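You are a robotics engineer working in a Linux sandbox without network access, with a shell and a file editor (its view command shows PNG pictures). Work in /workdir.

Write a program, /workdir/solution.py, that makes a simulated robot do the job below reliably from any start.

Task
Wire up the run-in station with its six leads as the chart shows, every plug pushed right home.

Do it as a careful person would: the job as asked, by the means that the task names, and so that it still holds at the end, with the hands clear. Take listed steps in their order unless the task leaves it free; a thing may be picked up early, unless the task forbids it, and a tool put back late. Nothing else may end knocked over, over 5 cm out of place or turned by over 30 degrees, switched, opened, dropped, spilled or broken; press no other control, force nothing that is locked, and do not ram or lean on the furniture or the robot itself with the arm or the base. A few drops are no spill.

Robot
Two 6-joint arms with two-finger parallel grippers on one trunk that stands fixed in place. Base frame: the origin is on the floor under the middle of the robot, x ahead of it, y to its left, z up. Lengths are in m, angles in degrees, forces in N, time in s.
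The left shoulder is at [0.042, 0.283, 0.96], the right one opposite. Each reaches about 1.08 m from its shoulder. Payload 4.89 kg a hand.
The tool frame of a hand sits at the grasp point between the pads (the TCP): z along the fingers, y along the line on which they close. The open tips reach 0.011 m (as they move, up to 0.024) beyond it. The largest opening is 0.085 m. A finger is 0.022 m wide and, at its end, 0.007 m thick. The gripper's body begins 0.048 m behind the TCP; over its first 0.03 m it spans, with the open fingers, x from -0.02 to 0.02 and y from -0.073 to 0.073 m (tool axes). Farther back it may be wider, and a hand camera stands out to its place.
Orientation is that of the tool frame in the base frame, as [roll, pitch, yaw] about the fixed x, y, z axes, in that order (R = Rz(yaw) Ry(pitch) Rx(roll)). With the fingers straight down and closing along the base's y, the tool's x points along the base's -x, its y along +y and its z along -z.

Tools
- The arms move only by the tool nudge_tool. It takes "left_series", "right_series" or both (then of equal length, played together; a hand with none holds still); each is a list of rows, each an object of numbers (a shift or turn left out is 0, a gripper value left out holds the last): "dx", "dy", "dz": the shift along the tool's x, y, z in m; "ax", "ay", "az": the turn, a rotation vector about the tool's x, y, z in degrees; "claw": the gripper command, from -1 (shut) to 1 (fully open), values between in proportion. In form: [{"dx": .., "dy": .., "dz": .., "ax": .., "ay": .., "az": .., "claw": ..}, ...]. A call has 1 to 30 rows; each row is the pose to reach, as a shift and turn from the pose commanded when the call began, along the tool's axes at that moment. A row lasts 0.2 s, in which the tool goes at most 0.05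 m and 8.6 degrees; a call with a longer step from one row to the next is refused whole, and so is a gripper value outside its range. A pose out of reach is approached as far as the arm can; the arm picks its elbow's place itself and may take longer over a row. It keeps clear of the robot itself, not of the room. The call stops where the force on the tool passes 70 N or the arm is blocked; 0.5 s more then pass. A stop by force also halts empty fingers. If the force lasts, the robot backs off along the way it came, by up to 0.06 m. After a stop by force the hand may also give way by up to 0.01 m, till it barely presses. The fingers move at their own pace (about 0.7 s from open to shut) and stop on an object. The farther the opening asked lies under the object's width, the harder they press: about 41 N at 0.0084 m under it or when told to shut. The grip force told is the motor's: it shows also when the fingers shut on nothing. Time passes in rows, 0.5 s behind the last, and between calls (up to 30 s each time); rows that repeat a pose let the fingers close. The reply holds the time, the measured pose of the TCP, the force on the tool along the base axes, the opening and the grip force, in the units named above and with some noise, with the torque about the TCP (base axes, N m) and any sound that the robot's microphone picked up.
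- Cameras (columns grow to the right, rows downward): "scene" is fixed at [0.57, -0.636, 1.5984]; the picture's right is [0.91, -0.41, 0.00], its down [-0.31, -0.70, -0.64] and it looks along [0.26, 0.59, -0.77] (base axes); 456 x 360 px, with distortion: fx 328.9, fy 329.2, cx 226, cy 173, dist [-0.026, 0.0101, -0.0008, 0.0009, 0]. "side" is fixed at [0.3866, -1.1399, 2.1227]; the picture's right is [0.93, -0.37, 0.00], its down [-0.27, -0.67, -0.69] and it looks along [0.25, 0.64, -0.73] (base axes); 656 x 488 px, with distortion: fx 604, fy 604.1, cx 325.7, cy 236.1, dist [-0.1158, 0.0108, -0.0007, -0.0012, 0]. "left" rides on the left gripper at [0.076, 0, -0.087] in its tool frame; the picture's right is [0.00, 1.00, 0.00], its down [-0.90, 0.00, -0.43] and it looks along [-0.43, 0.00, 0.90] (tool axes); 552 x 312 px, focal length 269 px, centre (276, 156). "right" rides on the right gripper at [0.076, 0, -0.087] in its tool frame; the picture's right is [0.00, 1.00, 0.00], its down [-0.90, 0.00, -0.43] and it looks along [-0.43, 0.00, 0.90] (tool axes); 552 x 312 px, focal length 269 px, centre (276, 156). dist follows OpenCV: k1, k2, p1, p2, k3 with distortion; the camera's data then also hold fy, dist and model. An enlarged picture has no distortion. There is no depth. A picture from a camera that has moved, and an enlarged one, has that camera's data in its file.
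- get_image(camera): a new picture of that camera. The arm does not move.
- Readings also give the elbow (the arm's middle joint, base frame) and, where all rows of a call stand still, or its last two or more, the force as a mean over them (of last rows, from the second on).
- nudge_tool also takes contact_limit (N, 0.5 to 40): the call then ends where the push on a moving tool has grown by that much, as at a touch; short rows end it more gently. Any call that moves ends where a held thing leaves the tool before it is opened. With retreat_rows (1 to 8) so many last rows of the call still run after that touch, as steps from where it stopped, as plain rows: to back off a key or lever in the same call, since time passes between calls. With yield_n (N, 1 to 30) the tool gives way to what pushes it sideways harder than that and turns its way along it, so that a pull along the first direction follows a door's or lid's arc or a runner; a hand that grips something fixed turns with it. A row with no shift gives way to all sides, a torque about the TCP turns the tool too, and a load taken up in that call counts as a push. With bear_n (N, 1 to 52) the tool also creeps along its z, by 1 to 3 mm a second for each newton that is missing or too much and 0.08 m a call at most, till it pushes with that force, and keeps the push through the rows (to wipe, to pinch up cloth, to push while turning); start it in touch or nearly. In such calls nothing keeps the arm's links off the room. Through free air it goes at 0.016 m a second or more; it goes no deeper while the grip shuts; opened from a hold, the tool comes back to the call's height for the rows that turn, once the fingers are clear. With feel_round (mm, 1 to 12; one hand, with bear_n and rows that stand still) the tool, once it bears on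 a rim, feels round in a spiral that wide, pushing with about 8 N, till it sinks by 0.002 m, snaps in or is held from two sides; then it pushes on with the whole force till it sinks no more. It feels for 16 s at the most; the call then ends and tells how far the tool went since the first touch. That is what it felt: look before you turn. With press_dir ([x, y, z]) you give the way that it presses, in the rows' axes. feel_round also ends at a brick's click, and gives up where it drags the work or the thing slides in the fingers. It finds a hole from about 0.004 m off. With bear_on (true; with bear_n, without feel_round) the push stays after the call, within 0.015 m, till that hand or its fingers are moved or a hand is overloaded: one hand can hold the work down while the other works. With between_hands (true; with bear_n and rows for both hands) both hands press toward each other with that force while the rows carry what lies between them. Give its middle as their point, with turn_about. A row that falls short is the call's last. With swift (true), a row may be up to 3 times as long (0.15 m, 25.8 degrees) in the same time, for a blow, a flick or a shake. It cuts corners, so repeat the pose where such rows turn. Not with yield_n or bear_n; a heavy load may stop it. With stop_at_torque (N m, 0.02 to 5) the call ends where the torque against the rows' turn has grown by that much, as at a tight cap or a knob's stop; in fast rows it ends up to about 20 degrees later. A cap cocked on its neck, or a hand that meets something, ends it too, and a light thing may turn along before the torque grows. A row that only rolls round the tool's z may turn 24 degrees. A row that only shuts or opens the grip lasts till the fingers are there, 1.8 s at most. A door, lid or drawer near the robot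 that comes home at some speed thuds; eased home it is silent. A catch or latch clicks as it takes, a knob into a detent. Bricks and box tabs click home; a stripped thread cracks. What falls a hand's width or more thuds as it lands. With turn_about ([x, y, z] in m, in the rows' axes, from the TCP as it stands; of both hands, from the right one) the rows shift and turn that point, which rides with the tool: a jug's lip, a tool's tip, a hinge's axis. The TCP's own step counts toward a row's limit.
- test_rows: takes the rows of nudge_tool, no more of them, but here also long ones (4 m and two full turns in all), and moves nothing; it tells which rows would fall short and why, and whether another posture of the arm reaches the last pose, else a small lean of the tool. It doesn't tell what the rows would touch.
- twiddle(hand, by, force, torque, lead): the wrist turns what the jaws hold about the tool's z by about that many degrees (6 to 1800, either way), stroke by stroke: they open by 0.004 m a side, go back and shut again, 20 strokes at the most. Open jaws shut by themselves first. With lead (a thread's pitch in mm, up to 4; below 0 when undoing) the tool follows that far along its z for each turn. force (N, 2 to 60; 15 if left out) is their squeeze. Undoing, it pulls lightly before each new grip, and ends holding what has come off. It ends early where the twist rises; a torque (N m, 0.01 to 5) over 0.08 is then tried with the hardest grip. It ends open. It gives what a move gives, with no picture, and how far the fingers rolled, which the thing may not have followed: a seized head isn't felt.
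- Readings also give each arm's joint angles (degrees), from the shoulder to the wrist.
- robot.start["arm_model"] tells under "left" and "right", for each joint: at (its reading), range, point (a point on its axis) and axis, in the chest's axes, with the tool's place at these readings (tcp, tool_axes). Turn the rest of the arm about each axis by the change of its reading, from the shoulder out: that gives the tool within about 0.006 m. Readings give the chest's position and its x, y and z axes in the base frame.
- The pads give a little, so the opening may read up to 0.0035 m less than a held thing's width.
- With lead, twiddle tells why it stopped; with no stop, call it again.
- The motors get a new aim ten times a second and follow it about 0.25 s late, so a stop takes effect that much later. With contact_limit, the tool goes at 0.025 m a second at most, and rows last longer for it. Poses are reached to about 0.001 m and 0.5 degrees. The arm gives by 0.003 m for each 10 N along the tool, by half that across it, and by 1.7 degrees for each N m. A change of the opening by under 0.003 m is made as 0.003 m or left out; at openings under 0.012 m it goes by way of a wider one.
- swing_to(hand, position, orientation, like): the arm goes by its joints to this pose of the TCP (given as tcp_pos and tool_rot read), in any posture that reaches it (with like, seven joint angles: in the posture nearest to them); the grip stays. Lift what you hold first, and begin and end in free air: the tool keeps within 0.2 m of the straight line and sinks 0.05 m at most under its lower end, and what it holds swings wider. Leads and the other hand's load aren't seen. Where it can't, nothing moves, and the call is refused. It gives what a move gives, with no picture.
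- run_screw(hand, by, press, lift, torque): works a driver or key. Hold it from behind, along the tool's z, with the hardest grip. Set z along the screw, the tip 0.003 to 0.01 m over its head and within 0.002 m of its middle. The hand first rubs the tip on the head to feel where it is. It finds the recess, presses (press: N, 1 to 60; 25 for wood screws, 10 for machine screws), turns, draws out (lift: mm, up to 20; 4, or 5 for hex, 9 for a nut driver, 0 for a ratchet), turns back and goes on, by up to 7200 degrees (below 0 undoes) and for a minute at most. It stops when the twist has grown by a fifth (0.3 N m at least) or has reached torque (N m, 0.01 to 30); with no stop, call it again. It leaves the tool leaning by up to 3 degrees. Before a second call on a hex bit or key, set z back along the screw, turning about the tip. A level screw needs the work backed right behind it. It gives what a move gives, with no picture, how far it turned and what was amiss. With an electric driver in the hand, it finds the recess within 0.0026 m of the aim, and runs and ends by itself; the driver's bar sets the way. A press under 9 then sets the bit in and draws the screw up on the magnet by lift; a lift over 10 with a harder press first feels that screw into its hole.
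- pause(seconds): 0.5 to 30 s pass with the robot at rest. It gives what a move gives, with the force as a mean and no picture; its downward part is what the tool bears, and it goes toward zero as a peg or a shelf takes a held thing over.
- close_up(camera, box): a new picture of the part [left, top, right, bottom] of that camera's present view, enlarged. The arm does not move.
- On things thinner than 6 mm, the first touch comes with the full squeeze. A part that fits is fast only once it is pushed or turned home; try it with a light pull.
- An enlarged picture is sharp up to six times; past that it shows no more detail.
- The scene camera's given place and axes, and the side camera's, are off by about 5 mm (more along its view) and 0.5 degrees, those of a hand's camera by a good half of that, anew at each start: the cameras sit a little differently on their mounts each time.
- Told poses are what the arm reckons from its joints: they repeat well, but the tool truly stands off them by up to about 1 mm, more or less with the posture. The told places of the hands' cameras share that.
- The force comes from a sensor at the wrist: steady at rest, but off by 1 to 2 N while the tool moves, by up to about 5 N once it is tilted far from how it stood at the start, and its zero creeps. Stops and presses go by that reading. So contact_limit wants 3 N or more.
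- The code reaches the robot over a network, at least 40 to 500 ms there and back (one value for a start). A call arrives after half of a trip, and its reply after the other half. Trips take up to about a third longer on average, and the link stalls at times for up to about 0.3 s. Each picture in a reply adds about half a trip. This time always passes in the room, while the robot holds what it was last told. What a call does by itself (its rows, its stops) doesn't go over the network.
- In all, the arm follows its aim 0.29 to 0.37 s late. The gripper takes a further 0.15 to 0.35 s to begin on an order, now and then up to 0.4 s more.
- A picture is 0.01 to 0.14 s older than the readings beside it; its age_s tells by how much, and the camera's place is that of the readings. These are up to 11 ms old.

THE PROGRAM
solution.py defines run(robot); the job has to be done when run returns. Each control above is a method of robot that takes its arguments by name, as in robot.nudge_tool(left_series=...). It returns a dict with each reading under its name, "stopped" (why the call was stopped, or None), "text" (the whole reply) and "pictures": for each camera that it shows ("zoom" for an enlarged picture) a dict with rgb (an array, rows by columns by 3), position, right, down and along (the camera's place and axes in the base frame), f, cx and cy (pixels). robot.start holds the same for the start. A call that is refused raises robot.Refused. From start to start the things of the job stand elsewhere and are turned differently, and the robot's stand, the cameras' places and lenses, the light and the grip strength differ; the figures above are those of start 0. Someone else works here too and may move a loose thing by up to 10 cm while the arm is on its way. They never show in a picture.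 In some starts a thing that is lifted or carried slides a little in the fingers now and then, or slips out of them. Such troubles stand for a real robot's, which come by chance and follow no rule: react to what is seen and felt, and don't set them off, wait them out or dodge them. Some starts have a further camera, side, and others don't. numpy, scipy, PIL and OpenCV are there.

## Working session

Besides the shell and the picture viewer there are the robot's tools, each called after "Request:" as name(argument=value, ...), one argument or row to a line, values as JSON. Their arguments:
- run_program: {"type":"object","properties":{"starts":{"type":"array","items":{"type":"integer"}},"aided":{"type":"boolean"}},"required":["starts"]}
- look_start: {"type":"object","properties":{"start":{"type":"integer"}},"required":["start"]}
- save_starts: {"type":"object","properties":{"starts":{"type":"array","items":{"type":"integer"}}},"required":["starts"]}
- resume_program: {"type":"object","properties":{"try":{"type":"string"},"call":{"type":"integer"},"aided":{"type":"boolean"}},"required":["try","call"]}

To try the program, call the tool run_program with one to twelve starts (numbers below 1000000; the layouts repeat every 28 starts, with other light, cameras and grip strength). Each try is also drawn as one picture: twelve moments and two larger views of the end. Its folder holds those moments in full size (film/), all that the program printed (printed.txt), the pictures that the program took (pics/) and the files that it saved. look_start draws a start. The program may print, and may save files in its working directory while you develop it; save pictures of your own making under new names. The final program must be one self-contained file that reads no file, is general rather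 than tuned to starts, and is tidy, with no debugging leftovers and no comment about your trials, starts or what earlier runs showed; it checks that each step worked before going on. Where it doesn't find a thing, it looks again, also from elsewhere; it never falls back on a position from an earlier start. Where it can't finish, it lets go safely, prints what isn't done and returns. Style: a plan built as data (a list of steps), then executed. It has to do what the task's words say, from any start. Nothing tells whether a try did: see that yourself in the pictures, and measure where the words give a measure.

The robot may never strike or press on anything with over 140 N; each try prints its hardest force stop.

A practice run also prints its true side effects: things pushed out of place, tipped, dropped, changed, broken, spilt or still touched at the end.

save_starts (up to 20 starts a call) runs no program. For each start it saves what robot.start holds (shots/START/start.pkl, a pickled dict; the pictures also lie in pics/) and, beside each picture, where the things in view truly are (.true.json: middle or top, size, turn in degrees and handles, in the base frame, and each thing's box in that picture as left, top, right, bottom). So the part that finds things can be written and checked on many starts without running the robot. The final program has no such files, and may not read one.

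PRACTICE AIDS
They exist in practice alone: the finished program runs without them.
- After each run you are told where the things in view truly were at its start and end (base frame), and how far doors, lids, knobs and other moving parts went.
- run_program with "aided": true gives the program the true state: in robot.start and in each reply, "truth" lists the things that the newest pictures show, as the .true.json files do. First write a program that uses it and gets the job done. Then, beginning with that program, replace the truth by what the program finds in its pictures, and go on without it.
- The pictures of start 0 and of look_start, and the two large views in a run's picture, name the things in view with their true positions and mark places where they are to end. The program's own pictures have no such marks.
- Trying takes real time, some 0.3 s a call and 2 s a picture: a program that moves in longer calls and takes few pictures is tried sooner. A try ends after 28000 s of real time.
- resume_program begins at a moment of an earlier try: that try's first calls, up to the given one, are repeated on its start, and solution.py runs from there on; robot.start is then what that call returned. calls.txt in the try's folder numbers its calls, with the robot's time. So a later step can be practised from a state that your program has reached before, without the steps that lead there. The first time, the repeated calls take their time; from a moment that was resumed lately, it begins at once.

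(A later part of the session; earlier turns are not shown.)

```bash
cd /workdir && cat src/2_station.py src/3_plugs.py
```

```text
# -------------------------------------------------------------------- pictures

class View:
    """A picture with the pose of its camera (axes: right, down, along)."""

    def __init__(self, picture):
        self.rgb = np.ascontiguousarray(picture["rgb"], np.uint8)
        self.focal = picture["f"]
        self.centre = np.array([picture["cx"], picture["cy"]]) - 0.5
        axes = np.array([picture["right"], picture["down"], picture["along"]]).T
        self.told = frame(picture["position"], Rotation.from_matrix(axes).as_matrix())
        self.pose = self.told
        self.tool = self.gap = self.tone = self.maps = None

    def project(self, points):
        local = transform(inverse(self.pose), points)
        return self.centre + self.focal * local[..., :2] / np.maximum(local[..., 2:], MM)

    def shows(self, point, margin=0):
        pixel = self.project(point)
        return bool(np.all(pixel > margin) and np.all(pixel < np.array(self.rgb.shape[1::-1]) - margin))

    def flatten(self, sheet, image=None):
        """Resample the picture (or an image of its size) onto a sheet; what is not seen is zero."""
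        rotation, position = self.pose[:3, :3], self.pose[:3, 3]
        lens = np.array([[self.focal, 0, self.centre[0]], [0, self.focal, self.centre[1]], [0, 0, 1]])
        warp = lens @ rotation.T @ np.c_[sheet.across, sheet.down, sheet.origin - position]
        return cv2.warpPerspective(self.rgb if image is None else image, warp, sheet.size,
                                   flags=cv2.INTER_LINEAR | cv2.WARP_INVERSE_MAP)


class Sheet:
    """A grid of pixels on a plane in space, about a middle point."""

    def __init__(self, middle, across, down, extent, step):
        self.step = step
        self.size = tuple(2 * int(round(side / 2 / step)) + 1 for side in extent)
        self.across, self.down = np.multiply(across, step), np.multiply(down, step)
        self.origin = np.asarray(middle) - self.across * (self.size[0] // 2) - self.down * (self.size[1] // 2)

    def point(self, column, row):
        return self.origin + np.multiply.outer(column, self.across) + np.multiply.outer(row, self.down)

    def points(self):
        return self.point(*np.meshgrid(np.arange(self.size[0]), np.arange(self.size[1])))

    def pixel(self, points):
        return (np.asarray(points) - self.origin) @ np.c_[self.across, self.down] / self.step ** 2


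def level_sheet(middle, extent, step, yaw=0.0):
    """A level sheet as the robot would see it from above: rows run toward the robot."""
    axes = turn(yaw)
    return Sheet(middle, -axes[:, 1], -axes[:, 0], extent, step)


def fill(image, pixels, value):
    """Paint the convex hull of some pixel positions."""
    hull = cv2.convexHull(np.int32(np.round(np.clip(pixels, -20000, 20000) * 16)))
    cv2.fillConvexPoly(image, hull, value, cv2.LINE_8, 4)


def blur(image, sigma):
    return cv2.GaussianBlur(image, (0, 0), sigma)


def best_match(image, template):
    """Score and place (column, row) of the template's middle where it fits the image best."""
    scores = cv2.matchTemplate(image, template, cv2.TM_CCOEFF_NORMED)
    row, column = np.unravel_index(scores.argmax(), scores.shape)
    place = np.array([column, row], float) + (np.array(template.shape[1::-1]) - 1) / 2
    if not (0 < row < scores.shape[0] - 1 and 0 < column < scores.shape[1] - 1):
        return 0.0, place
    for axis, (a, b, c) in enumerate((scores[row, column - 1:column + 2], scores[row - 1:row + 2, column])):
        place[axis] += 0.5 * (a - c) / min(a - 2 * b + c, -1e-9)
    return float(scores[row, column]), place


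# ------------------------------------------------ the station and its sockets

def station_picture(sheet, camera):
    """How the row of units looks from a camera's place, flattened at the height of their tops."""
    image = np.full(sheet.size[::-1] + (3,), (185, 158, 122), np.uint8)

    def top(y, width, near, far):
        return np.array(list(product((near, far), (y - width / 2, y + width / 2), (UNIT_HEIGHT,))))

    for unit in UNITS.values():
        foot = camera + (top(unit.y, unit.width, 0, unit.depth) * [1, 1, 0] - camera) * (1 - UNIT_HEIGHT / camera[2])
        outline = np.vstack([foot, top(unit.y, unit.width, 0, unit.depth)])
        fill(image, sheet.pixel(outline), tuple(0.7 * c for c in unit.colour))
    for unit in UNITS.values():
        fill(image, sheet.pixel(top(unit.y, unit.width, 0, unit.depth)), unit.colour)
    fill(image, sheet.pixel(top(UNITS["READER"].y, 0.056, 0.037, 0.092)), (105, 45, 45))
    for dock in ("DOCK A", "DOCK B"):
        fill(image, sheet.pixel(top(UNITS[dock].y, 0.074, 0.018, 0.178)), (25, 25, 30))
    return image


def tones(image):
    """Brightness and warmth of an image, with the unseen parts made neutral."""
    logs = np.log(image.astype(np.float32) + 20)
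    both = np.dstack([logs.mean(-1), 2 * (logs[..., 0] - logs[..., 2])])
    seen = cv2.erode(image.max(-1), np.ones((3, 3))) > 0
    if seen.any():
        both[~seen] = both[seen].mean(0)
    return blur(both, 1)


def find_station(view, bearing):
    """Score and rough pose of the station in a picture from high above (base frame)."""
    def search(middle, extent, step, yaws, camera):
        model = level_sheet([0.06, 0, UNIT_HEIGHT], (0.92, 0.24), step)
        template = tones(station_picture(model, camera))
        results = []
        for yaw in yaws:
            sheet = level_sheet(middle, extent, step, yaw)
            score, place = best_match(tones(view.flatten(sheet)), template)
            results.append((score, frame(sheet.point(*place), turn(yaw)) @ frame([-0.06, 0, -UNIT_HEIGHT])))
        return max(results, key=lambda result: result[0])

    ahead = turn(bearing) @ [0.85, 0, TABLE_HEIGHT + UNIT_HEIGHT]
    _, pose = search(ahead, (1.9, 0.9), 0.006, bearing + np.arange(-36, 37, 3), np.array([-0.27, 0, 0.6]))
    return search(transform(pose, [0.06, 0, UNIT_HEIGHT]), (1.0, 0.32), 0.002,
                  angles(pose)[0] + np.arange(-3, 3.1, 0.5), transform(inverse(pose), view.pose[:3, 3]))


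@lru_cache(None)
def socket_template(socket, step):
    """A socket shows as a dark plate in a thin metal rim."""
    shape = SHAPES[socket.lead]
    half = np.array([shape.tip_width, shape.tip_height]) / 2 + 0.00085
    sheet = Sheet(np.zeros(3), [1, 0, 0], [0, 1, 0], 2 * half + 0.004, step)
    offsets = np.abs(sheet.points()[..., :2])
    out = np.linalg.norm(offsets, axis=-1) - half[0] if shape.round else (offsets - half).max(-1)
    shades = [0.15, 0.65, 0.65, 1] if socket.pale else [0.15, 1, 1, 0.35]
    return blur(np.interp(out / MM, [-0.4, -0.2, 0.2, 0.4], shades).astype(np.float32), 0.25 * MM / step)


def find_socket(view, socket, span):
    """Where a socket shows on the plane of the fronts, within span of its place; else None."""
    step = 0.2 * MM
    template = socket_template(socket, step)
    sheet = Sheet(mouth(socket), [0, -1, 0], [0, 0, -1], np.array(template.shape[::-1]) * step + 2 * span, step)
    score, place = best_match(view.flatten(sheet).mean(-1, dtype=np.float32), template)
    point = sheet.point(*place)
    return point if score > 0.68 and view.shows(point, 10) else None


def find_pads(view):
    """The upper ends of the open pads' grey sides: (place in the tool frame, pixel) for each one found."""
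    step = 0.25 * MM
    template = np.zeros((72, 38), np.float32)
    template[16:, 8:30] = 1
    marks = []
    for sign in (-1, 1):
        mark = np.array([PAD_WIDTH / 2, sign * 0.0465, -0.0227])
        sheet = Sheet(mark, [0, 1, 0], [0, 0, 1], (0.034, 0.050), step)
        score, place = best_match(view.flatten(sheet).mean(-1, dtype=np.float32), blur(template, 1.5))
        if score > 0.7:
            marks.append((mark, view.project(sheet.point(*place))))
    return marks


def adjust(station, sightings, pads):
    """Fit the station's pose and the camera's error on its mount to sightings (view, point, pixel).

    Returns both, and how far each sighting of a socket is left off.
    """
    def solution(x):
        return station @ twist(np.r_[x[:3], 0, 0, x[3]]), twist(x[4:])

    def miss(view, local, pixel):
        return local[:2] - (pixel - view.centre) / view.focal * local[2]

    def misses(x):
        pose, mount = solution(x)
        return np.array([miss(view, transform(inverse(view.told @ mount) @ pose, point), pixel)
                         for view, point, pixel in sightings]
                        + [miss(view, transform(inverse(CAMERA @ mount), point), pixel)
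                           for view, point, pixel in pads])

    def residuals(x):
        return np.r_[misses(x).ravel() / 0.0003, x / [0.03, 0.03, 0.01, 3, 0.003, 0.003, 0.007, 0.3, 0.3, 0.3]]

    x = least_squares(residuals, np.zeros(10), loss="soft_l1", x_scale=np.repeat([MM, 0.1, MM, 0.1], [3, 1, 3, 3])).x
    return (*solution(x), np.linalg.norm(misses(x)[:len(sightings)], axis=1))


# ----------------------------------------------------------- leads and plugs

Plug = namedtuple("Plug", "lead pose")
PLAIN = ("black", "white")      # leads whose colour is also that of metal, lettering or the units


def support_of(plug):
    """The height of what a plug lies on: the table or a unit."""
    return UNIT_HEIGHT if plug.pose[2, 3] > UNIT_HEIGHT - 0.005 else 0.0


def log_colours(view):
    """Brightness, red over green and green over blue, on a log scale."""
    logs = np.log(blur(view.rgb.astype(np.float32), 0.6) + 8)
    return np.dstack([logs.mean(-1), logs[..., 0] - logs[..., 1], logs[..., 1] - logs[..., 2]])


def painted(view, solids, grow=0):
    """Which pixels of a view show any of these convex point sets."""
    mask = np.zeros(view.rgb.shape[:2], np.uint8)
    for points in solids:
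        if transform(inverse(view.pose), points)[:, 2].min() > 0.01:
            fill(mask, view.project(points), 1)
    return cv2.dilate(mask, np.ones((2 * grow + 1,) * 2, np.uint8)) > 0


def corners(low, high):
    return np.array(list(product(*zip(low, high))), float)


def finger_mask(view):
    tip, half = fingertip(view.gap), view.gap / 2
    blocks = [((-0.011, half, tip - 0.038), (0.011, half + 0.007, tip)),
              ((-0.008, half, tip - 0.050), (0.008, half + 0.013, tip - 0.006)),
              ((-0.018, half, -0.07), (0.018, half + 0.032, tip - 0.038))]
    return painted(view, [transform(view.tool, corners(*block) * [1, sign, 1])
                          for block in blocks for sign in (-1, 1)], 2)


def unit_mask(view):
    return painted(view, [corners(*box) for box in obstacles(())[:-1]], 1)


def table_depth(view):
    """For every pixel, the x at which its ray comes down to the table's height."""
    rows, columns = np.indices(view.rgb.shape[:2])
    rays = np.dstack([columns - view.centre[0], rows - view.centre[1], np.full(rows.shape, view.focal)])
    rays = rays @ view.pose[:3, :3].T
    return view.pose[0, 3] - rays[..., 0] * view.pose[2, 3] / np.minimum(rays[..., 2], -1)


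def table_mask(view):
    """Pixels that look down on the strip of table in front of the units."""
    depth = table_depth(view)
    return (depth > TABLE_EDGE + 0.005) & (depth < -0.005) & ~finger_mask(view)


def table_tone(view):
    """The table's colour in this view, or None if too little of it shows."""
    mask = table_mask(view)
    return np.median(log_colours(view)[mask], 0) if mask.mean() > 0.2 else None


def lead_maps(view):
    """For each lead, how well every pixel fits its colour (0 to 1), judged against the table's."""
    if view.maps is None:
        light, red, yellow = np.moveaxis(log_colours(view) - view.tone, -1, 0).astype(np.float32)
        bare = (table_mask(view) & (np.abs(red) < 0.06) & (np.abs(yellow) < 0.09)).astype(np.float32)
        around = [cv2.resize(blur(cv2.resize(image, None, fx=1 / 6, fy=1 / 6, interpolation=cv2.INTER_AREA), 5),
                             bare.shape[::-1]) for image in (light * bare, bare)]
        overall = np.median(light[bare > 0]) if bare.mean() > 0.02 else 0
        light = light - (around[0] + 0.03 * overall) / (around[1] + 0.03)
        maps = {"red": ramp(red, 0.22, 0.55),
                "green": ramp(0.7 * yellow - red, 0.28, 0.7) * ramp(-red, 0.12, 0.28),
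                "blue": ramp(-yellow, 0.35, 0.6) * ramp(-red, 0.15, 0.3),
                "yellow": ramp(yellow, 0.28, 0.7) * ramp(red, -0.3, -0.15)}
        plain = 1 - ramp(np.max(list(maps.values()), 0), 0, 0.3)
        grey = -0.45 * red - 0.9 * yellow
        maps["white"] = plain * ramp(grey, 0.06, 0.15) * ramp(light, -0.3, -0.1)
        maps["black"] = plain * ramp(grey, 0.02, 0.12) * ramp(-light, 0.25, 0.55) * (table_depth(view) > TABLE_EDGE)
        maps["grey"] = plain * np.maximum(ramp(grey, 0.06, 0.15), ramp(-light, 0.7, 1.1))
        view.maps = maps
    return view.maps


def sample(image, pixels):
    pixels = np.clip(np.rint(pixels).astype(int), 0, np.array(image.shape[1::-1]) - 1)
    return image[pixels[..., 1], pixels[..., 0]]


def plug_likeness(image, sheet, places, heading, lead):
    """How much a lead's colour map looks like a plug of that heading at each of some places."""
    shape = SHAPES[lead]
    half, side = shape.length / 2, shape.width / 2
    nose = half + (shape.tip if lead in PLAIN else 0)

    def zone(back, front, inner, outer):
        grid = np.stack(np.meshgrid(np.linspace(back, front, 6), (-1, 1), np.linspace(inner, outer, 3), indexing="ij"))
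        points = np.stack([grid[0], grid[1] * grid[2], 0 * grid[0]], -1) @ turn(heading).T
        return sample(image, places[:, None, None, None] + sheet.pixel(sheet.origin + points))

    body = zone(2 * MM - half, half - 2 * MM, 0.55 * side, side - 1.3 * MM).min(2).mean((1, 2))
    cable = zone(-half - 0.022, -half - 3 * MM, 0, 2 * MM).max((2, 3)).mean(1)
    flanks = zone(-half, half, side + 3 * MM, side + 5 * MM).mean((1, 2, 3))
    shoulders = zone(-half - 0.014, -half - 4 * MM, 5 * MM, 7 * MM).mean((1, 2, 3))
    ahead = zone(nose + 4 * MM, nose + 0.014, 1.5 * MM, 7.5 * MM).max((2, 3)).mean(1)
    return body * (0.6 + 0.4 * cable) - 0.5 * flanks - 0.4 * shoulders - 0.4 * ahead


def spot_plugs(view, lead, support, middle, extent, hidden):
    """Plugs of one colour that lie at the height of a support: (score, Plug), best first."""
    sheet = level_sheet([*middle[:2], support + 0.6 * SHAPES[lead].height], np.add(extent, 0.09), MM)
    image = view.flatten(sheet, np.where(hidden, 0, lead_maps(view)[lead]).astype(np.float32))
    places = np.argwhere(cv2.blur(image, (8, 8))[45:-45, 45:-45] > 0.66)[:, ::-1] + 45
    places = places[places.sum(1) % 2 == 0]
    if not len(places):
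        return []
    places = places[np.linspace(0, len(places) - 1, min(len(places), 1500)).astype(int)]
    headings = np.arange(-180, 180, 7.5)
    scores = np.array([plug_likeness(image, sheet, places, heading, lead) for heading in headings])
    best, found = scores.max(0), []
    while best.max() > 0.25 and len(found) < 4:
        index = best.argmax()
        pose = frame(sheet.point(*places[index]), turn(headings[scores[:, index].argmax()]))
        pose[2, 3] = support + SHAPES[lead].height / 2
        found.append((float(best[index]), Plug(lead, pose)))
        best[np.linalg.norm(places - places[index], axis=1) < 24] = 0
    return found


def outside(outline, pixels):
    """How far pixels lie outside the convex hull of an outline (below zero inside)."""
    hull = outline[cv2.convexHull(outline.astype(np.float32), returnPoints=False)[:, 0]]
    edges = np.roll(hull, -1, 0) - hull
    normals = edges[:, ::-1] * [1, -1] / (np.linalg.norm(edges, axis=1, keepdims=True) + 1e-9)
    return (pixels @ normals.T - (hull * normals).sum(1)).max(1)


class Outline:
    """Compares the outline of a plug with the pixels of its colour in one view.

    The metal tip is left out, except for a black or white plug in the fingers' shade:
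    that one is told from the table behind it by being grey, as its tip is.
    """

    def __init__(self, view, plug, softness, held):
        self.view, self.softness = view, softness
        self.scale = view.focal / transform(inverse(view.pose), plug.pose[:3, 3])[2]
        body, relief, tip = plug_parts(plug.lead)
        rounding = 0.9 * MM if SHAPES[plug.lead].round else 1.8 * MM
        self.parts = [(body * (1 - rounding / np.abs(body).max(0)), rounding), (relief, 0)]
        maps, plain = lead_maps(view), plug.lead in PLAIN
        shown = maps[plug.lead]
        weight = 1 - np.max([maps[lead] for lead in SHAPES if lead not in PLAIN + (plug.lead,)], 0)
        if plain and held:
            shown = maps["grey"]
            self.parts.append((tip, 0))
        else:
            from_behind = transform(inverse(plug.pose), view.pose[:3, 3])[0] < -0.03
            weight *= 1 - np.max([maps[lead] for lead in PLAIN if lead != plug.lead], 0)
            weight[painted(view, [transform(plug.pose, tip)], int(self.scale * MM))] = from_behind and not plain
        weight[finger_mask(view)] = 0
        if held or support_of(plug) == 0:
            weight[unit_mask(view) & plain] = 0
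        stride = max(1, int(self.scale * softness / 2))
        pixels = np.argwhere(np.ones(weight.shape, bool)[::stride, ::stride])[:, ::-1] * stride
        pixels = pixels[np.linalg.norm(pixels - view.project(plug.pose[:3, 3]), axis=1) < 0.032 * self.scale]
        pixels = pixels[np.abs(self.distance(plug.pose, pixels)) < 2.5 * softness]
        cable = transform(plug.pose, prism(-SHAPES[plug.lead].length / 2 - RELIEF, -0.05, 0.007, 0.007, True, 2))
        weight[painted(view, [cable])] = 0
        self.pixels = pixels
        self.weight = sample(weight, pixels) * stride / self.scale / MM / np.sqrt(softness / MM)
        sigma = 0.45 * softness * self.scale
        self.seen = sample(blur(shown * weight, sigma) / (blur(weight, sigma) + 1e-3), pixels)

    def distance(self, pose, pixels):
        return np.min([outside(self.view.project(transform(pose, part)), pixels) / self.scale - rounding
                       for part, rounding in self.parts], 0)

    def residuals(self, pose, bleed):
        inside = 0.5 - 0.5 * np.tanh(1.7 * (self.distance(pose, self.pixels) - bleed) / self.softness)
        return self.weight * (inside - self.seen)


def fit_plug(views, plug, doubt, held=False):
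    """Refine a plug's pose by its outline in some views.

    doubt gives how far off each of its six coordinates may be. Returns the plug and the misfit (0 to 1).
    """
    x, doubt = np.zeros(7), np.r_[doubt, 0.4 * MM]
    for softness in (2.5 * MM, 1.2 * MM, 0.6 * MM):
        start = plug._replace(pose=plug.pose @ twist((x * doubt)[:6]))
        outlines = [Outline(view, start, softness, held) for view in views]

        def residuals(x):
            *change, bleed = x * doubt
            return np.concatenate([o.residuals(plug.pose @ twist(np.array(change)), bleed) for o in outlines] + [x])

        result = least_squares(residuals, x, ftol=1e-3, max_nfev=10)
        x = result.x
    weight = sum(outline.weight @ outline.weight for outline in outlines)
    misfit = np.sqrt((result.fun[:-7] @ result.fun[:-7] + 1) / (weight + 1))
    fit_plug.bleed = x[6] * 0.4
    return plug._replace(pose=plug.pose @ twist((x * doubt)[:6])), float(misfit)
```

```bash
cd /workdir && cat src/4_hands.py src/5_setup.py src/6_leads.py
```

```text
# ------------------------------------------------------------------- the robot

def aimed_at(point, yaw, tilt, elevation, distance):
    """The tool pose from which the hand's camera sees a point from this far and this high."""
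    rotation = fingers_down(yaw, tilt)
    eye = np.asarray(point) - distance * turn(yaw, elevation)[:, 0]
    return frame(eye - rotation @ CAMERA[:3, 3], rotation)


class Hand:
    """One arm with its gripper and camera. Its poses and forces are in the station's frame."""

    def __init__(self, cell, side):
        self.cell, self.side = cell, side
        self.sign = 1 if side == "left" else -1
        self.station = np.eye(4)
        self.mount = np.eye(4)
        self.tones = []
        self.parked = False
        self.holding = False

    def reading(self, name):
        return self.cell.reply[f"{self.side}_{name}"]

    @property
    def pose(self):
        return inverse(self.station) @ frame(self.reading("tcp_pos"), turn(*self.reading("tool_rot")[::-1]))

    @property
    def force(self):
        return np.array(self.reading("ft_force")) @ self.station[:3, :3]

    @property
    def gap(self):
        return self.reading("finger_gap")

    def spare(self, pose):
        return spare_reach(self.side, self.station @ pose)

    def nudge(self, poses, gap=None, **options):
        """Run through poses, one a row. Returns why the robot stopped early, if it did."""
        self.parked = False
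        for first in range(0, len(poses), 30):
            start = self.pose if first == 0 else poses[first - 1]
            rows = [dict(zip(("dx", "dy", "dz", "ax", "ay", "az"), between(start, pose).tolist()))
                    for pose in poses[first:first + 30]]
            if gap is not None:
                for row in rows:
                    row["claw"] = float(np.clip(2 * gap / FULL_GAP - 1, -1, 1))
            stopped = self.cell.call("nudge_tool", **{self.side + "_series": rows}, **options)["stopped"]
            if stopped:
                return stopped
        return None

    def move(self, *goals, stride=0.045, settle=1, **options):
        poses = [self.pose]
        for goal in goals:
            poses += course(poses[-1], goal, stride, 8)
        return self.nudge(poses[1:] + poses[-1:] * settle, **options)

    def shift(self, shift, **options):
        return self.move(shifted(self.pose, shift), **options)

    def set_gap(self, gap):
        self.nudge([self.pose] * 4, gap=gap)

    def route(self, goal, gap):
        """Waypoints of a way to goal that keeps clear of the station and above the leads."""
        start, boxes = self.pose, obstacles(self.cell.plugged)
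        margin = min(0.012, clearance(start, gap, boxes), clearance(goal, gap, boxes)) - 2 * MM
        floor = min(0.09, lowest(start, gap), lowest(goal, gap)) - 6 * MM
        spare = min(0.005, self.spare(start), self.spare(goal)) - 2 * MM

        def raised(pose, height, back):
            return shifted(pose, [min(0, back - pose[0, 3]), 0, max(0, height - pose[2, 3])])

        routes = [[goal]]
        for height, back in ((0.12, 1), (0.12, -0.10), (0.16, 1), (0.24, 1), (0.16, -0.12), (0.28, -0.18)):
            routes.append([raised(start, height, 1), raised(start, height, back),
                           raised(goal, height, back), raised(goal, height, 1), goal])
        for route in routes[1:]:
            middle = frame((route[1][:3, 3] + route[2][:3, 3]) / 2, fingers_down(0, 10))
            routes.append(route[:2] + [middle] + route[2:])
        for route in routes:
            legs = [(a, b) for a, b in zip([start] + route, route) if not np.allclose(a, b)]
            poses = [pose for a, b in legs for pose in course(a, b, 0.015, 6)]
            if (all(self.spare(pose) > spare and lowest(pose, gap) > floor for pose in poses)
                    and all(clearance(pose, gap, boxes, 0.012) > margin for pose in poses)):
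                return [b for _, b in legs] or [goal]
        raise Setback(f"no free way for the {self.side} hand")

    def travel(self, goal, gap=None, **options):
        self.cell.make_room(self)
        stopped = self.move(*self.route(goal, max(self.gap, gap or 0)), gap=gap, **options)
        left = between(self.pose, goal)
        if stopped or np.linalg.norm(left[:3]) > 0.012 or np.linalg.norm(left[3:]) > 4:
            raise Setback(f"the {self.side} hand did not arrive ({stopped})")

    def park(self):
        if not self.parked:
            rest = inverse(self.station) @ frame([0.48, 0.5 * self.sign, 1.14], fingers_down())
            self.move(*(self.route(rest, self.gap) if self.cell.located else [rest]), settle=0)
            self.parked = True

    def picture(self, point=None, zoom=1.0):
        """A picture from the hand's camera, enlarged about a point if one is given."""
        if point is None:
            view = View(self.cell.call("get_image", camera=self.side)["pictures"][self.side])
        else:
            local = transform(inverse(self.pose @ CAMERA @ self.mount), point)
            half = PICTURE / 2 / zoom
            middle = np.clip(PICTURE / 2 + FOCAL * local[:2] / local[2], half, PICTURE - half)
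            box = np.clip(np.r_[middle - half, middle + half], 0, np.tile(PICTURE, 2))
            view = View(self.cell.call("close_up", camera=self.side, box=box.tolist())["pictures"]["zoom"])
        view.pose = inverse(self.station) @ view.told @ self.mount
        view.tool, view.gap = inverse(self.station) @ view.told @ inverse(CAMERA), self.gap
        if self.cell.located:
            tone = table_tone(view)
            self.tones += [] if tone is None else [tone]
            view.tone = np.median(self.tones, 0) if tone is None and self.tones else tone
        return view


class Cell:
    """The robot and what it knows of the job."""

    def __init__(self, robot):
        self.robot = robot
        self.reply = dict(robot.start)
        self.snaps = 0
        self.both = [Hand(self, "left"), Hand(self, "right")]
        self.hands = []
        self.located = False
        self.plugged = set()
        self.doubtful = set()
        self.tries = Counter()

    def call(self, tool, **arguments):
        try:
            reply = getattr(self.robot, tool)(**arguments)
        except self.robot.Refused as refusal:
            raise Setback(f"{tool} was refused: {refusal}") from refusal
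        self.reply.update(reply)
        heard = " ".join(line for line in reply["text"].splitlines() if line.startswith("heard"))
        self.snaps += heard.count("snap")
        if "pop" in heard:
            self.doubtful |= self.plugged
        return reply

    def make_room(self, hand):
        for other in self.both:
            if other is not hand:
                other.park()

    def look(self, point, stances, zoom):
        """Picture a point from the first stance (yaw, tilt, elevation, distance) that a hand can take."""
        boxes = obstacles(self.plugged)
        for stance in stances:
            pose = aimed_at(point, *stance)
            able = [hand for hand in self.hands if hand.spare(pose) > 0.01]
            if able and clearance(pose, FULL_GAP, boxes) > 0.015:
                hand = min(able, key=lambda hand: (hand.parked, -hand.spare(pose)))
                hand.travel(pose, gap=FULL_GAP)
                return hand.picture(point, zoom)
        return None


# ------------------------------------------------------------- getting set up

# From where to look for the station: hand, place of the TCP (base frame), bearing.
LOOKOUTS = [(0, (0.64, 0.12), 0), (1, (0.64, -0.12), 0), (1, (0.45, -0.42), -45), (0, (0.45, 0.42), 45),
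            (1, (0.50, -0.15), -15), (0, (0.50, 0.15), 15), (1, (0.15, -0.75), -85), (0, (0.15, 0.75), 85)]
# Views of the sockets for the left hand (mirrored for the right): y, yaw, tilt, elevation, distance.
SOCKET_VIEWS = [(0, 0, 35, 35, 0.25), (0, -25, 35, 35, 0.26), (0, 15, 20, 50, 0.24),
                (0.15, 0, 15, 40, 0.22), (0.31, 0, 35, 35, 0.27), (-0.28, -25, 35, 35, 0.27)]


def calibrate(hand):
    """Fit the station's pose, as this arm reckons it, to the sockets. Returns whether that worked."""
    views, pads = [], []
    for y, yaw, *stance in SOCKET_VIEWS:
        point = [0, y * hand.sign, SOCKET_HEIGHT]
        pose = aimed_at(point, yaw * hand.sign, *stance)
        if hand.spare(pose) < 0.01:
            continue
        hand.travel(pose, gap=FULL_GAP)
        views.append(hand.picture(point, 2))
        if len(pads) < 2:
            own = hand.picture(transform(pose, [0.011, 0, -0.012]), 1.35)
            own.pose = CAMERA
            pads = [(own, point, pixel) for point, pixel in find_pads(own)]
        for span in (0.017, 0.005):
            sightings = []
            for view in views:
                view.pose = inverse(hand.station) @ view.told @ hand.mount
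                found = [(socket, find_socket(view, socket, span)) for socket in SOCKETS if view.shows(mouth(socket))]
                sightings += [(view, mouth(socket), view.project(at)) for socket, at in found if at is not None]
            if len(sightings) < 3:
                return False
            hand.station, hand.mount, misses = adjust(hand.station, sightings, pads)
    return len(views) >= 3 and np.sum(misses < MM) >= 10


def locate_station(cell):
    """Find the station from high above, then by its sockets with every hand that reaches it."""
    for index, place, bearing in LOOKOUTS:
        scout = cell.both[index]
        cell.make_room(scout)
        cell.located = False
        for hand in cell.both:
            hand.station = np.eye(4)
        scout.move(frame([*place, 1.26], fingers_down(bearing, 7)), gap=FULL_GAP)
        score, station = find_station(scout.picture(), bearing)
        if score < 0.55:
            continue
        cell.located = True
        for hand in (scout, cell.both[1 - index]):
            hand.station = station
            if calibrate(hand):
                cell.hands.append(hand)
                station = hand.station
        if cell.hands:
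            return
    raise Setback("the station was not found")


# ----------------------------------------------------------- looking for plugs

# Stances of the camera: yaw, tilt, elevation, distance.
OVERHEAD = [(0, -8, 82, 0.43), (0, 0, 75, 0.42), (0, 10, 65, 0.42), (0, 20, 55, 0.42)]
NEARBY = [(yaw, tilt, elevation, distance)
          for yaw, tilt, elevation in ((55, 0, 68), (40, 10, 62), (20, 15, 58), (0, 15, 55),
                                       (-20, 15, 58), (-40, 10, 62), (-55, 0, 68))
          for distance in (0.24, 0.29)]
# Sweeps for loose plugs, tried in turn: the height they lie at, stances, x and the y of each picture.
SWEEPS = [(0.0, OVERHEAD, -0.12, (0.34, 0.0, -0.34)),
          (UNIT_HEIGHT, OVERHEAD, 0.05, (0.0, -0.3, 0.3)),
          (0.0, OVERHEAD[2:], -0.12, (0.55, 0.17, -0.17, -0.55))]
LIKELY = 0.45           # the least score that counts as a plug


def hidden_mask(view, plugged, support):
    """Pixels in which no loose plug at the height of a support can show."""
    inserted = [transform(seated(socket), part) for socket in plugged for part in plug_parts(socket.lead)]
    return finger_mask(view) | painted(view, inserted, 2) | (unit_mask(view) & (support == 0))


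def vacant(cell, lead):
    """The sockets that a lead still has to be plugged into, from left to right."""
    return sorted((s for s in SOCKETS if s.lead == lead and s not in cell.plugged), key=lambda s: -s.y)


def survey(cell):
    """Look for all loose plugs. Returns those of each lead, from left to right."""
    found = {lead: [] for lead in SHAPES}
    for support, stances, x, places in SWEEPS:
        wanted = [lead for lead in SHAPES if len(found[lead]) < len(vacant(cell, lead))]
        if not wanted:
            break
        sightings = []
        for y in sorted(places, reverse=cell.both[1].parked):
            view = cell.look([x, y, support], stances, 1.4)
            if view is None:
                continue
            hidden = hidden_mask(view, cell.plugged, support)
            for lead in wanted:
                for score, plug in spot_plugs(view, lead, support, [x, y], (0.54, 0.30), hidden):
                    if score > LIKELY and (support == 0 or plug.pose[0, 3] > -0.01):
                        sightings.append((score - 0.5 * abs(plug.pose[1, 3] - y), plug))
        for _, plug in sorted(sightings, key=lambda sighting: -sighting[0]):
            known = found[plug.lead]
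            if len(known) < len(vacant(cell, plug.lead)) and all(apart(plug.pose, k.pose) > 0.03 for k in known):
                known.append(plug)
    return {lead: sorted(plugs, key=lambda plug: -plug.pose[1, 3]) for lead, plugs in found.items()}


def examine(cell, plug):
    """Look at a plug from two sides. Returns it as it lies now, and the views."""
    support, views = support_of(plug), []
    for side in (1, -1):
        view = cell.look(plug.pose[:3, 3], [(side * yaw, *rest) for yaw, *rest in NEARBY], 2)
        if view is None:
            break
        views.append(view)
        found = spot_plugs(view, plug.lead, support, plug.pose[:3, 3], (0.12, 0.12),
                           hidden_mask(view, cell.plugged, support))
        if not found or found[0][0] < LIKELY - 0.1:
            break
        plug = found[0][1]
    else:
        if views[0].shows(plug.pose[:3, 3], 40):
            return fit_plug(views, plug, (0.004, 0.004, 0.003, 0.1, 5, 10))[0], views
        return examine(cell, plug)
    raise Setback(f"the {plug.lead} plug is no longer where it was")


def crowding(views, plug, pose, half_length, widths, heights):
    """How many square mm of a strip on either side of a pose's x axis other leads run through."""
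    along, across = np.arange(-half_length, half_length, 1.5 * MM), np.arange(*widths, 1.5 * MM)
    grid = np.stack(np.meshgrid(along, np.r_[across, -across], 0, indexing="ij"), -1).reshape(-1, 1, 3)
    points = transform(pose, grid) * [1, 1, 0] + np.outer(np.add(heights, support_of(plug)), [0, 0, 1])
    leads = [lead for lead in SHAPES if lead != plug.lead and not (support_of(plug) and lead in PLAIN)]
    shown = np.ones((len(leads),) + points.shape[:2])
    for view in views:
        pixels = view.project(points)
        metal = painted(view, [transform(plug.pose, plug_parts(plug.lead)[2])], 3)
        blind = sample(metal | (unit_mask(view) & (support_of(plug) == 0)), pixels)
        shown = np.minimum(shown, [sample(lead_maps(view)[lead], pixels) * ~blind for lead in leads])
    return 2.25 * np.sum(shown.max((0, 2)) > 0.5)


def trace_cable(view, plug, hidden):
    """Follow a plug's cable over the table. Returns a pose every 5 mm, with x toward the plug."""
    sheet = level_sheet([-0.12, plug.pose[1, 3], CABLE / 2], (0.7, 0.36), MM)
    image = blur(view.flatten(sheet, np.where(hidden, 0, lead_maps(view)[plug.lead]).astype(np.float32)), 1.2)
    place = transform(plug.pose, [-SHAPES[plug.lead].length / 2 - RELIEF, 0, 0]) * [1, 1, 0] + [0, 0, CABLE / 2]
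    heading, bends, poses = angles(plug.pose)[0], np.arange(-40, 41, 4), []
    while len(poses) < 70:
        rays = np.array([-turn(heading + bend)[:, 0] for bend in bends])
        ahead = place + rays[:, None] * np.arange(3, 24)[:, None] * MM
        scores = sample(image, sheet.pixel(ahead)).mean(1) - 0.002 * np.abs(bends)
        if scores.max() < 0.15:
            break
        heading += bends[scores.argmax()]
        place = place + 5 * MM * rays[scores.argmax()]
        poses.append(frame(place, turn(heading)))
    return poses


def free_places(view, plug, hidden, anchor):
    """Places on the table to lay a plug down at, near it and clear of the other leads; the best first.

    anchor is the place of the lead's other end.
    """
    sheet = level_sheet([-0.13, plug.pose[1, 3], CABLE], (0.5, 0.34), 2 * MM)
    others = np.max([lead_maps(view)[lead] for lead in SHAPES if lead != plug.lead], 0)
    taken = view.flatten(sheet, np.where(hidden, 0, others).astype(np.float32)) > 0.45
    room = cv2.distanceTransform(np.uint8(~taken), cv2.DIST_L2, 3) * 2
    side = SHAPES[plug.lead].width / 2 + 0.010
    outline = np.array(list(product(np.linspace(-0.028, 0.024, 14), np.linspace(-side, side, 9), [0])))
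    middles = np.array(list(product(np.arange(-0.21, -0.075, 0.005),
                                    np.clip(plug.pose[1, 3], -0.45, 0.45) + np.arange(-0.16, 0.161, 0.01),
                                    [SHAPES[plug.lead].height / 2])))
    way = np.linalg.norm(middles[:, :2] - plug.pose[:2, 3], axis=1)
    taut = np.maximum(np.linalg.norm(middles[:, :2] - anchor[:2], axis=1) - anchor[2], 0)
    heading, places = angles(plug.pose)[0], []
    for swing in (0, 25, 50):
        rotation = turn(np.sign(heading) * max(0, min(abs(heading), 100) - swing))
        free = sample(room, sheet.pixel(middles[:, None] + outline @ rotation.T))
        costs = (60 * (free < 2).mean(1) + 2 * np.maximum(0, 10 - free.min(1)) + 0.15 * swing
                 + 100 * np.maximum(way, 0.06 - way) + 1000 * taut + 150 * np.maximum(0, -0.18 - middles[:, 0]))
        places += [(cost, frame(middle, rotation)) for cost, middle in zip(costs, middles)]
    return [pose for _, pose in sorted(places, key=lambda place: place[0])]


def standing_out(cell, socket):
    """How far the plug stands out of its seat in a socket; None if it is not there."""
    plug = Plug(socket.lead, seated(socket))
    view = cell.look(plug.pose[:3, 3], [(0, 0, 74, 0.22), (0, 10, 66, 0.24), (0, 20, 56, 0.26)], 3)
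    if view is None:
        raise Setback(f"{socket.name} cannot be seen")
    plug, misfit = fit_plug([view], plug, (0.006, 0.0007, 0.0002, 0.1, 0.5, 1))
    note('standing out', socket.name, (plug.pose[:3, 3] - seated(socket)[:3, 3]) * 1e3, round(misfit, 2))
    return seated(socket)[0, 3] - plug.pose[0, 3] if misfit < 0.45 else None
```

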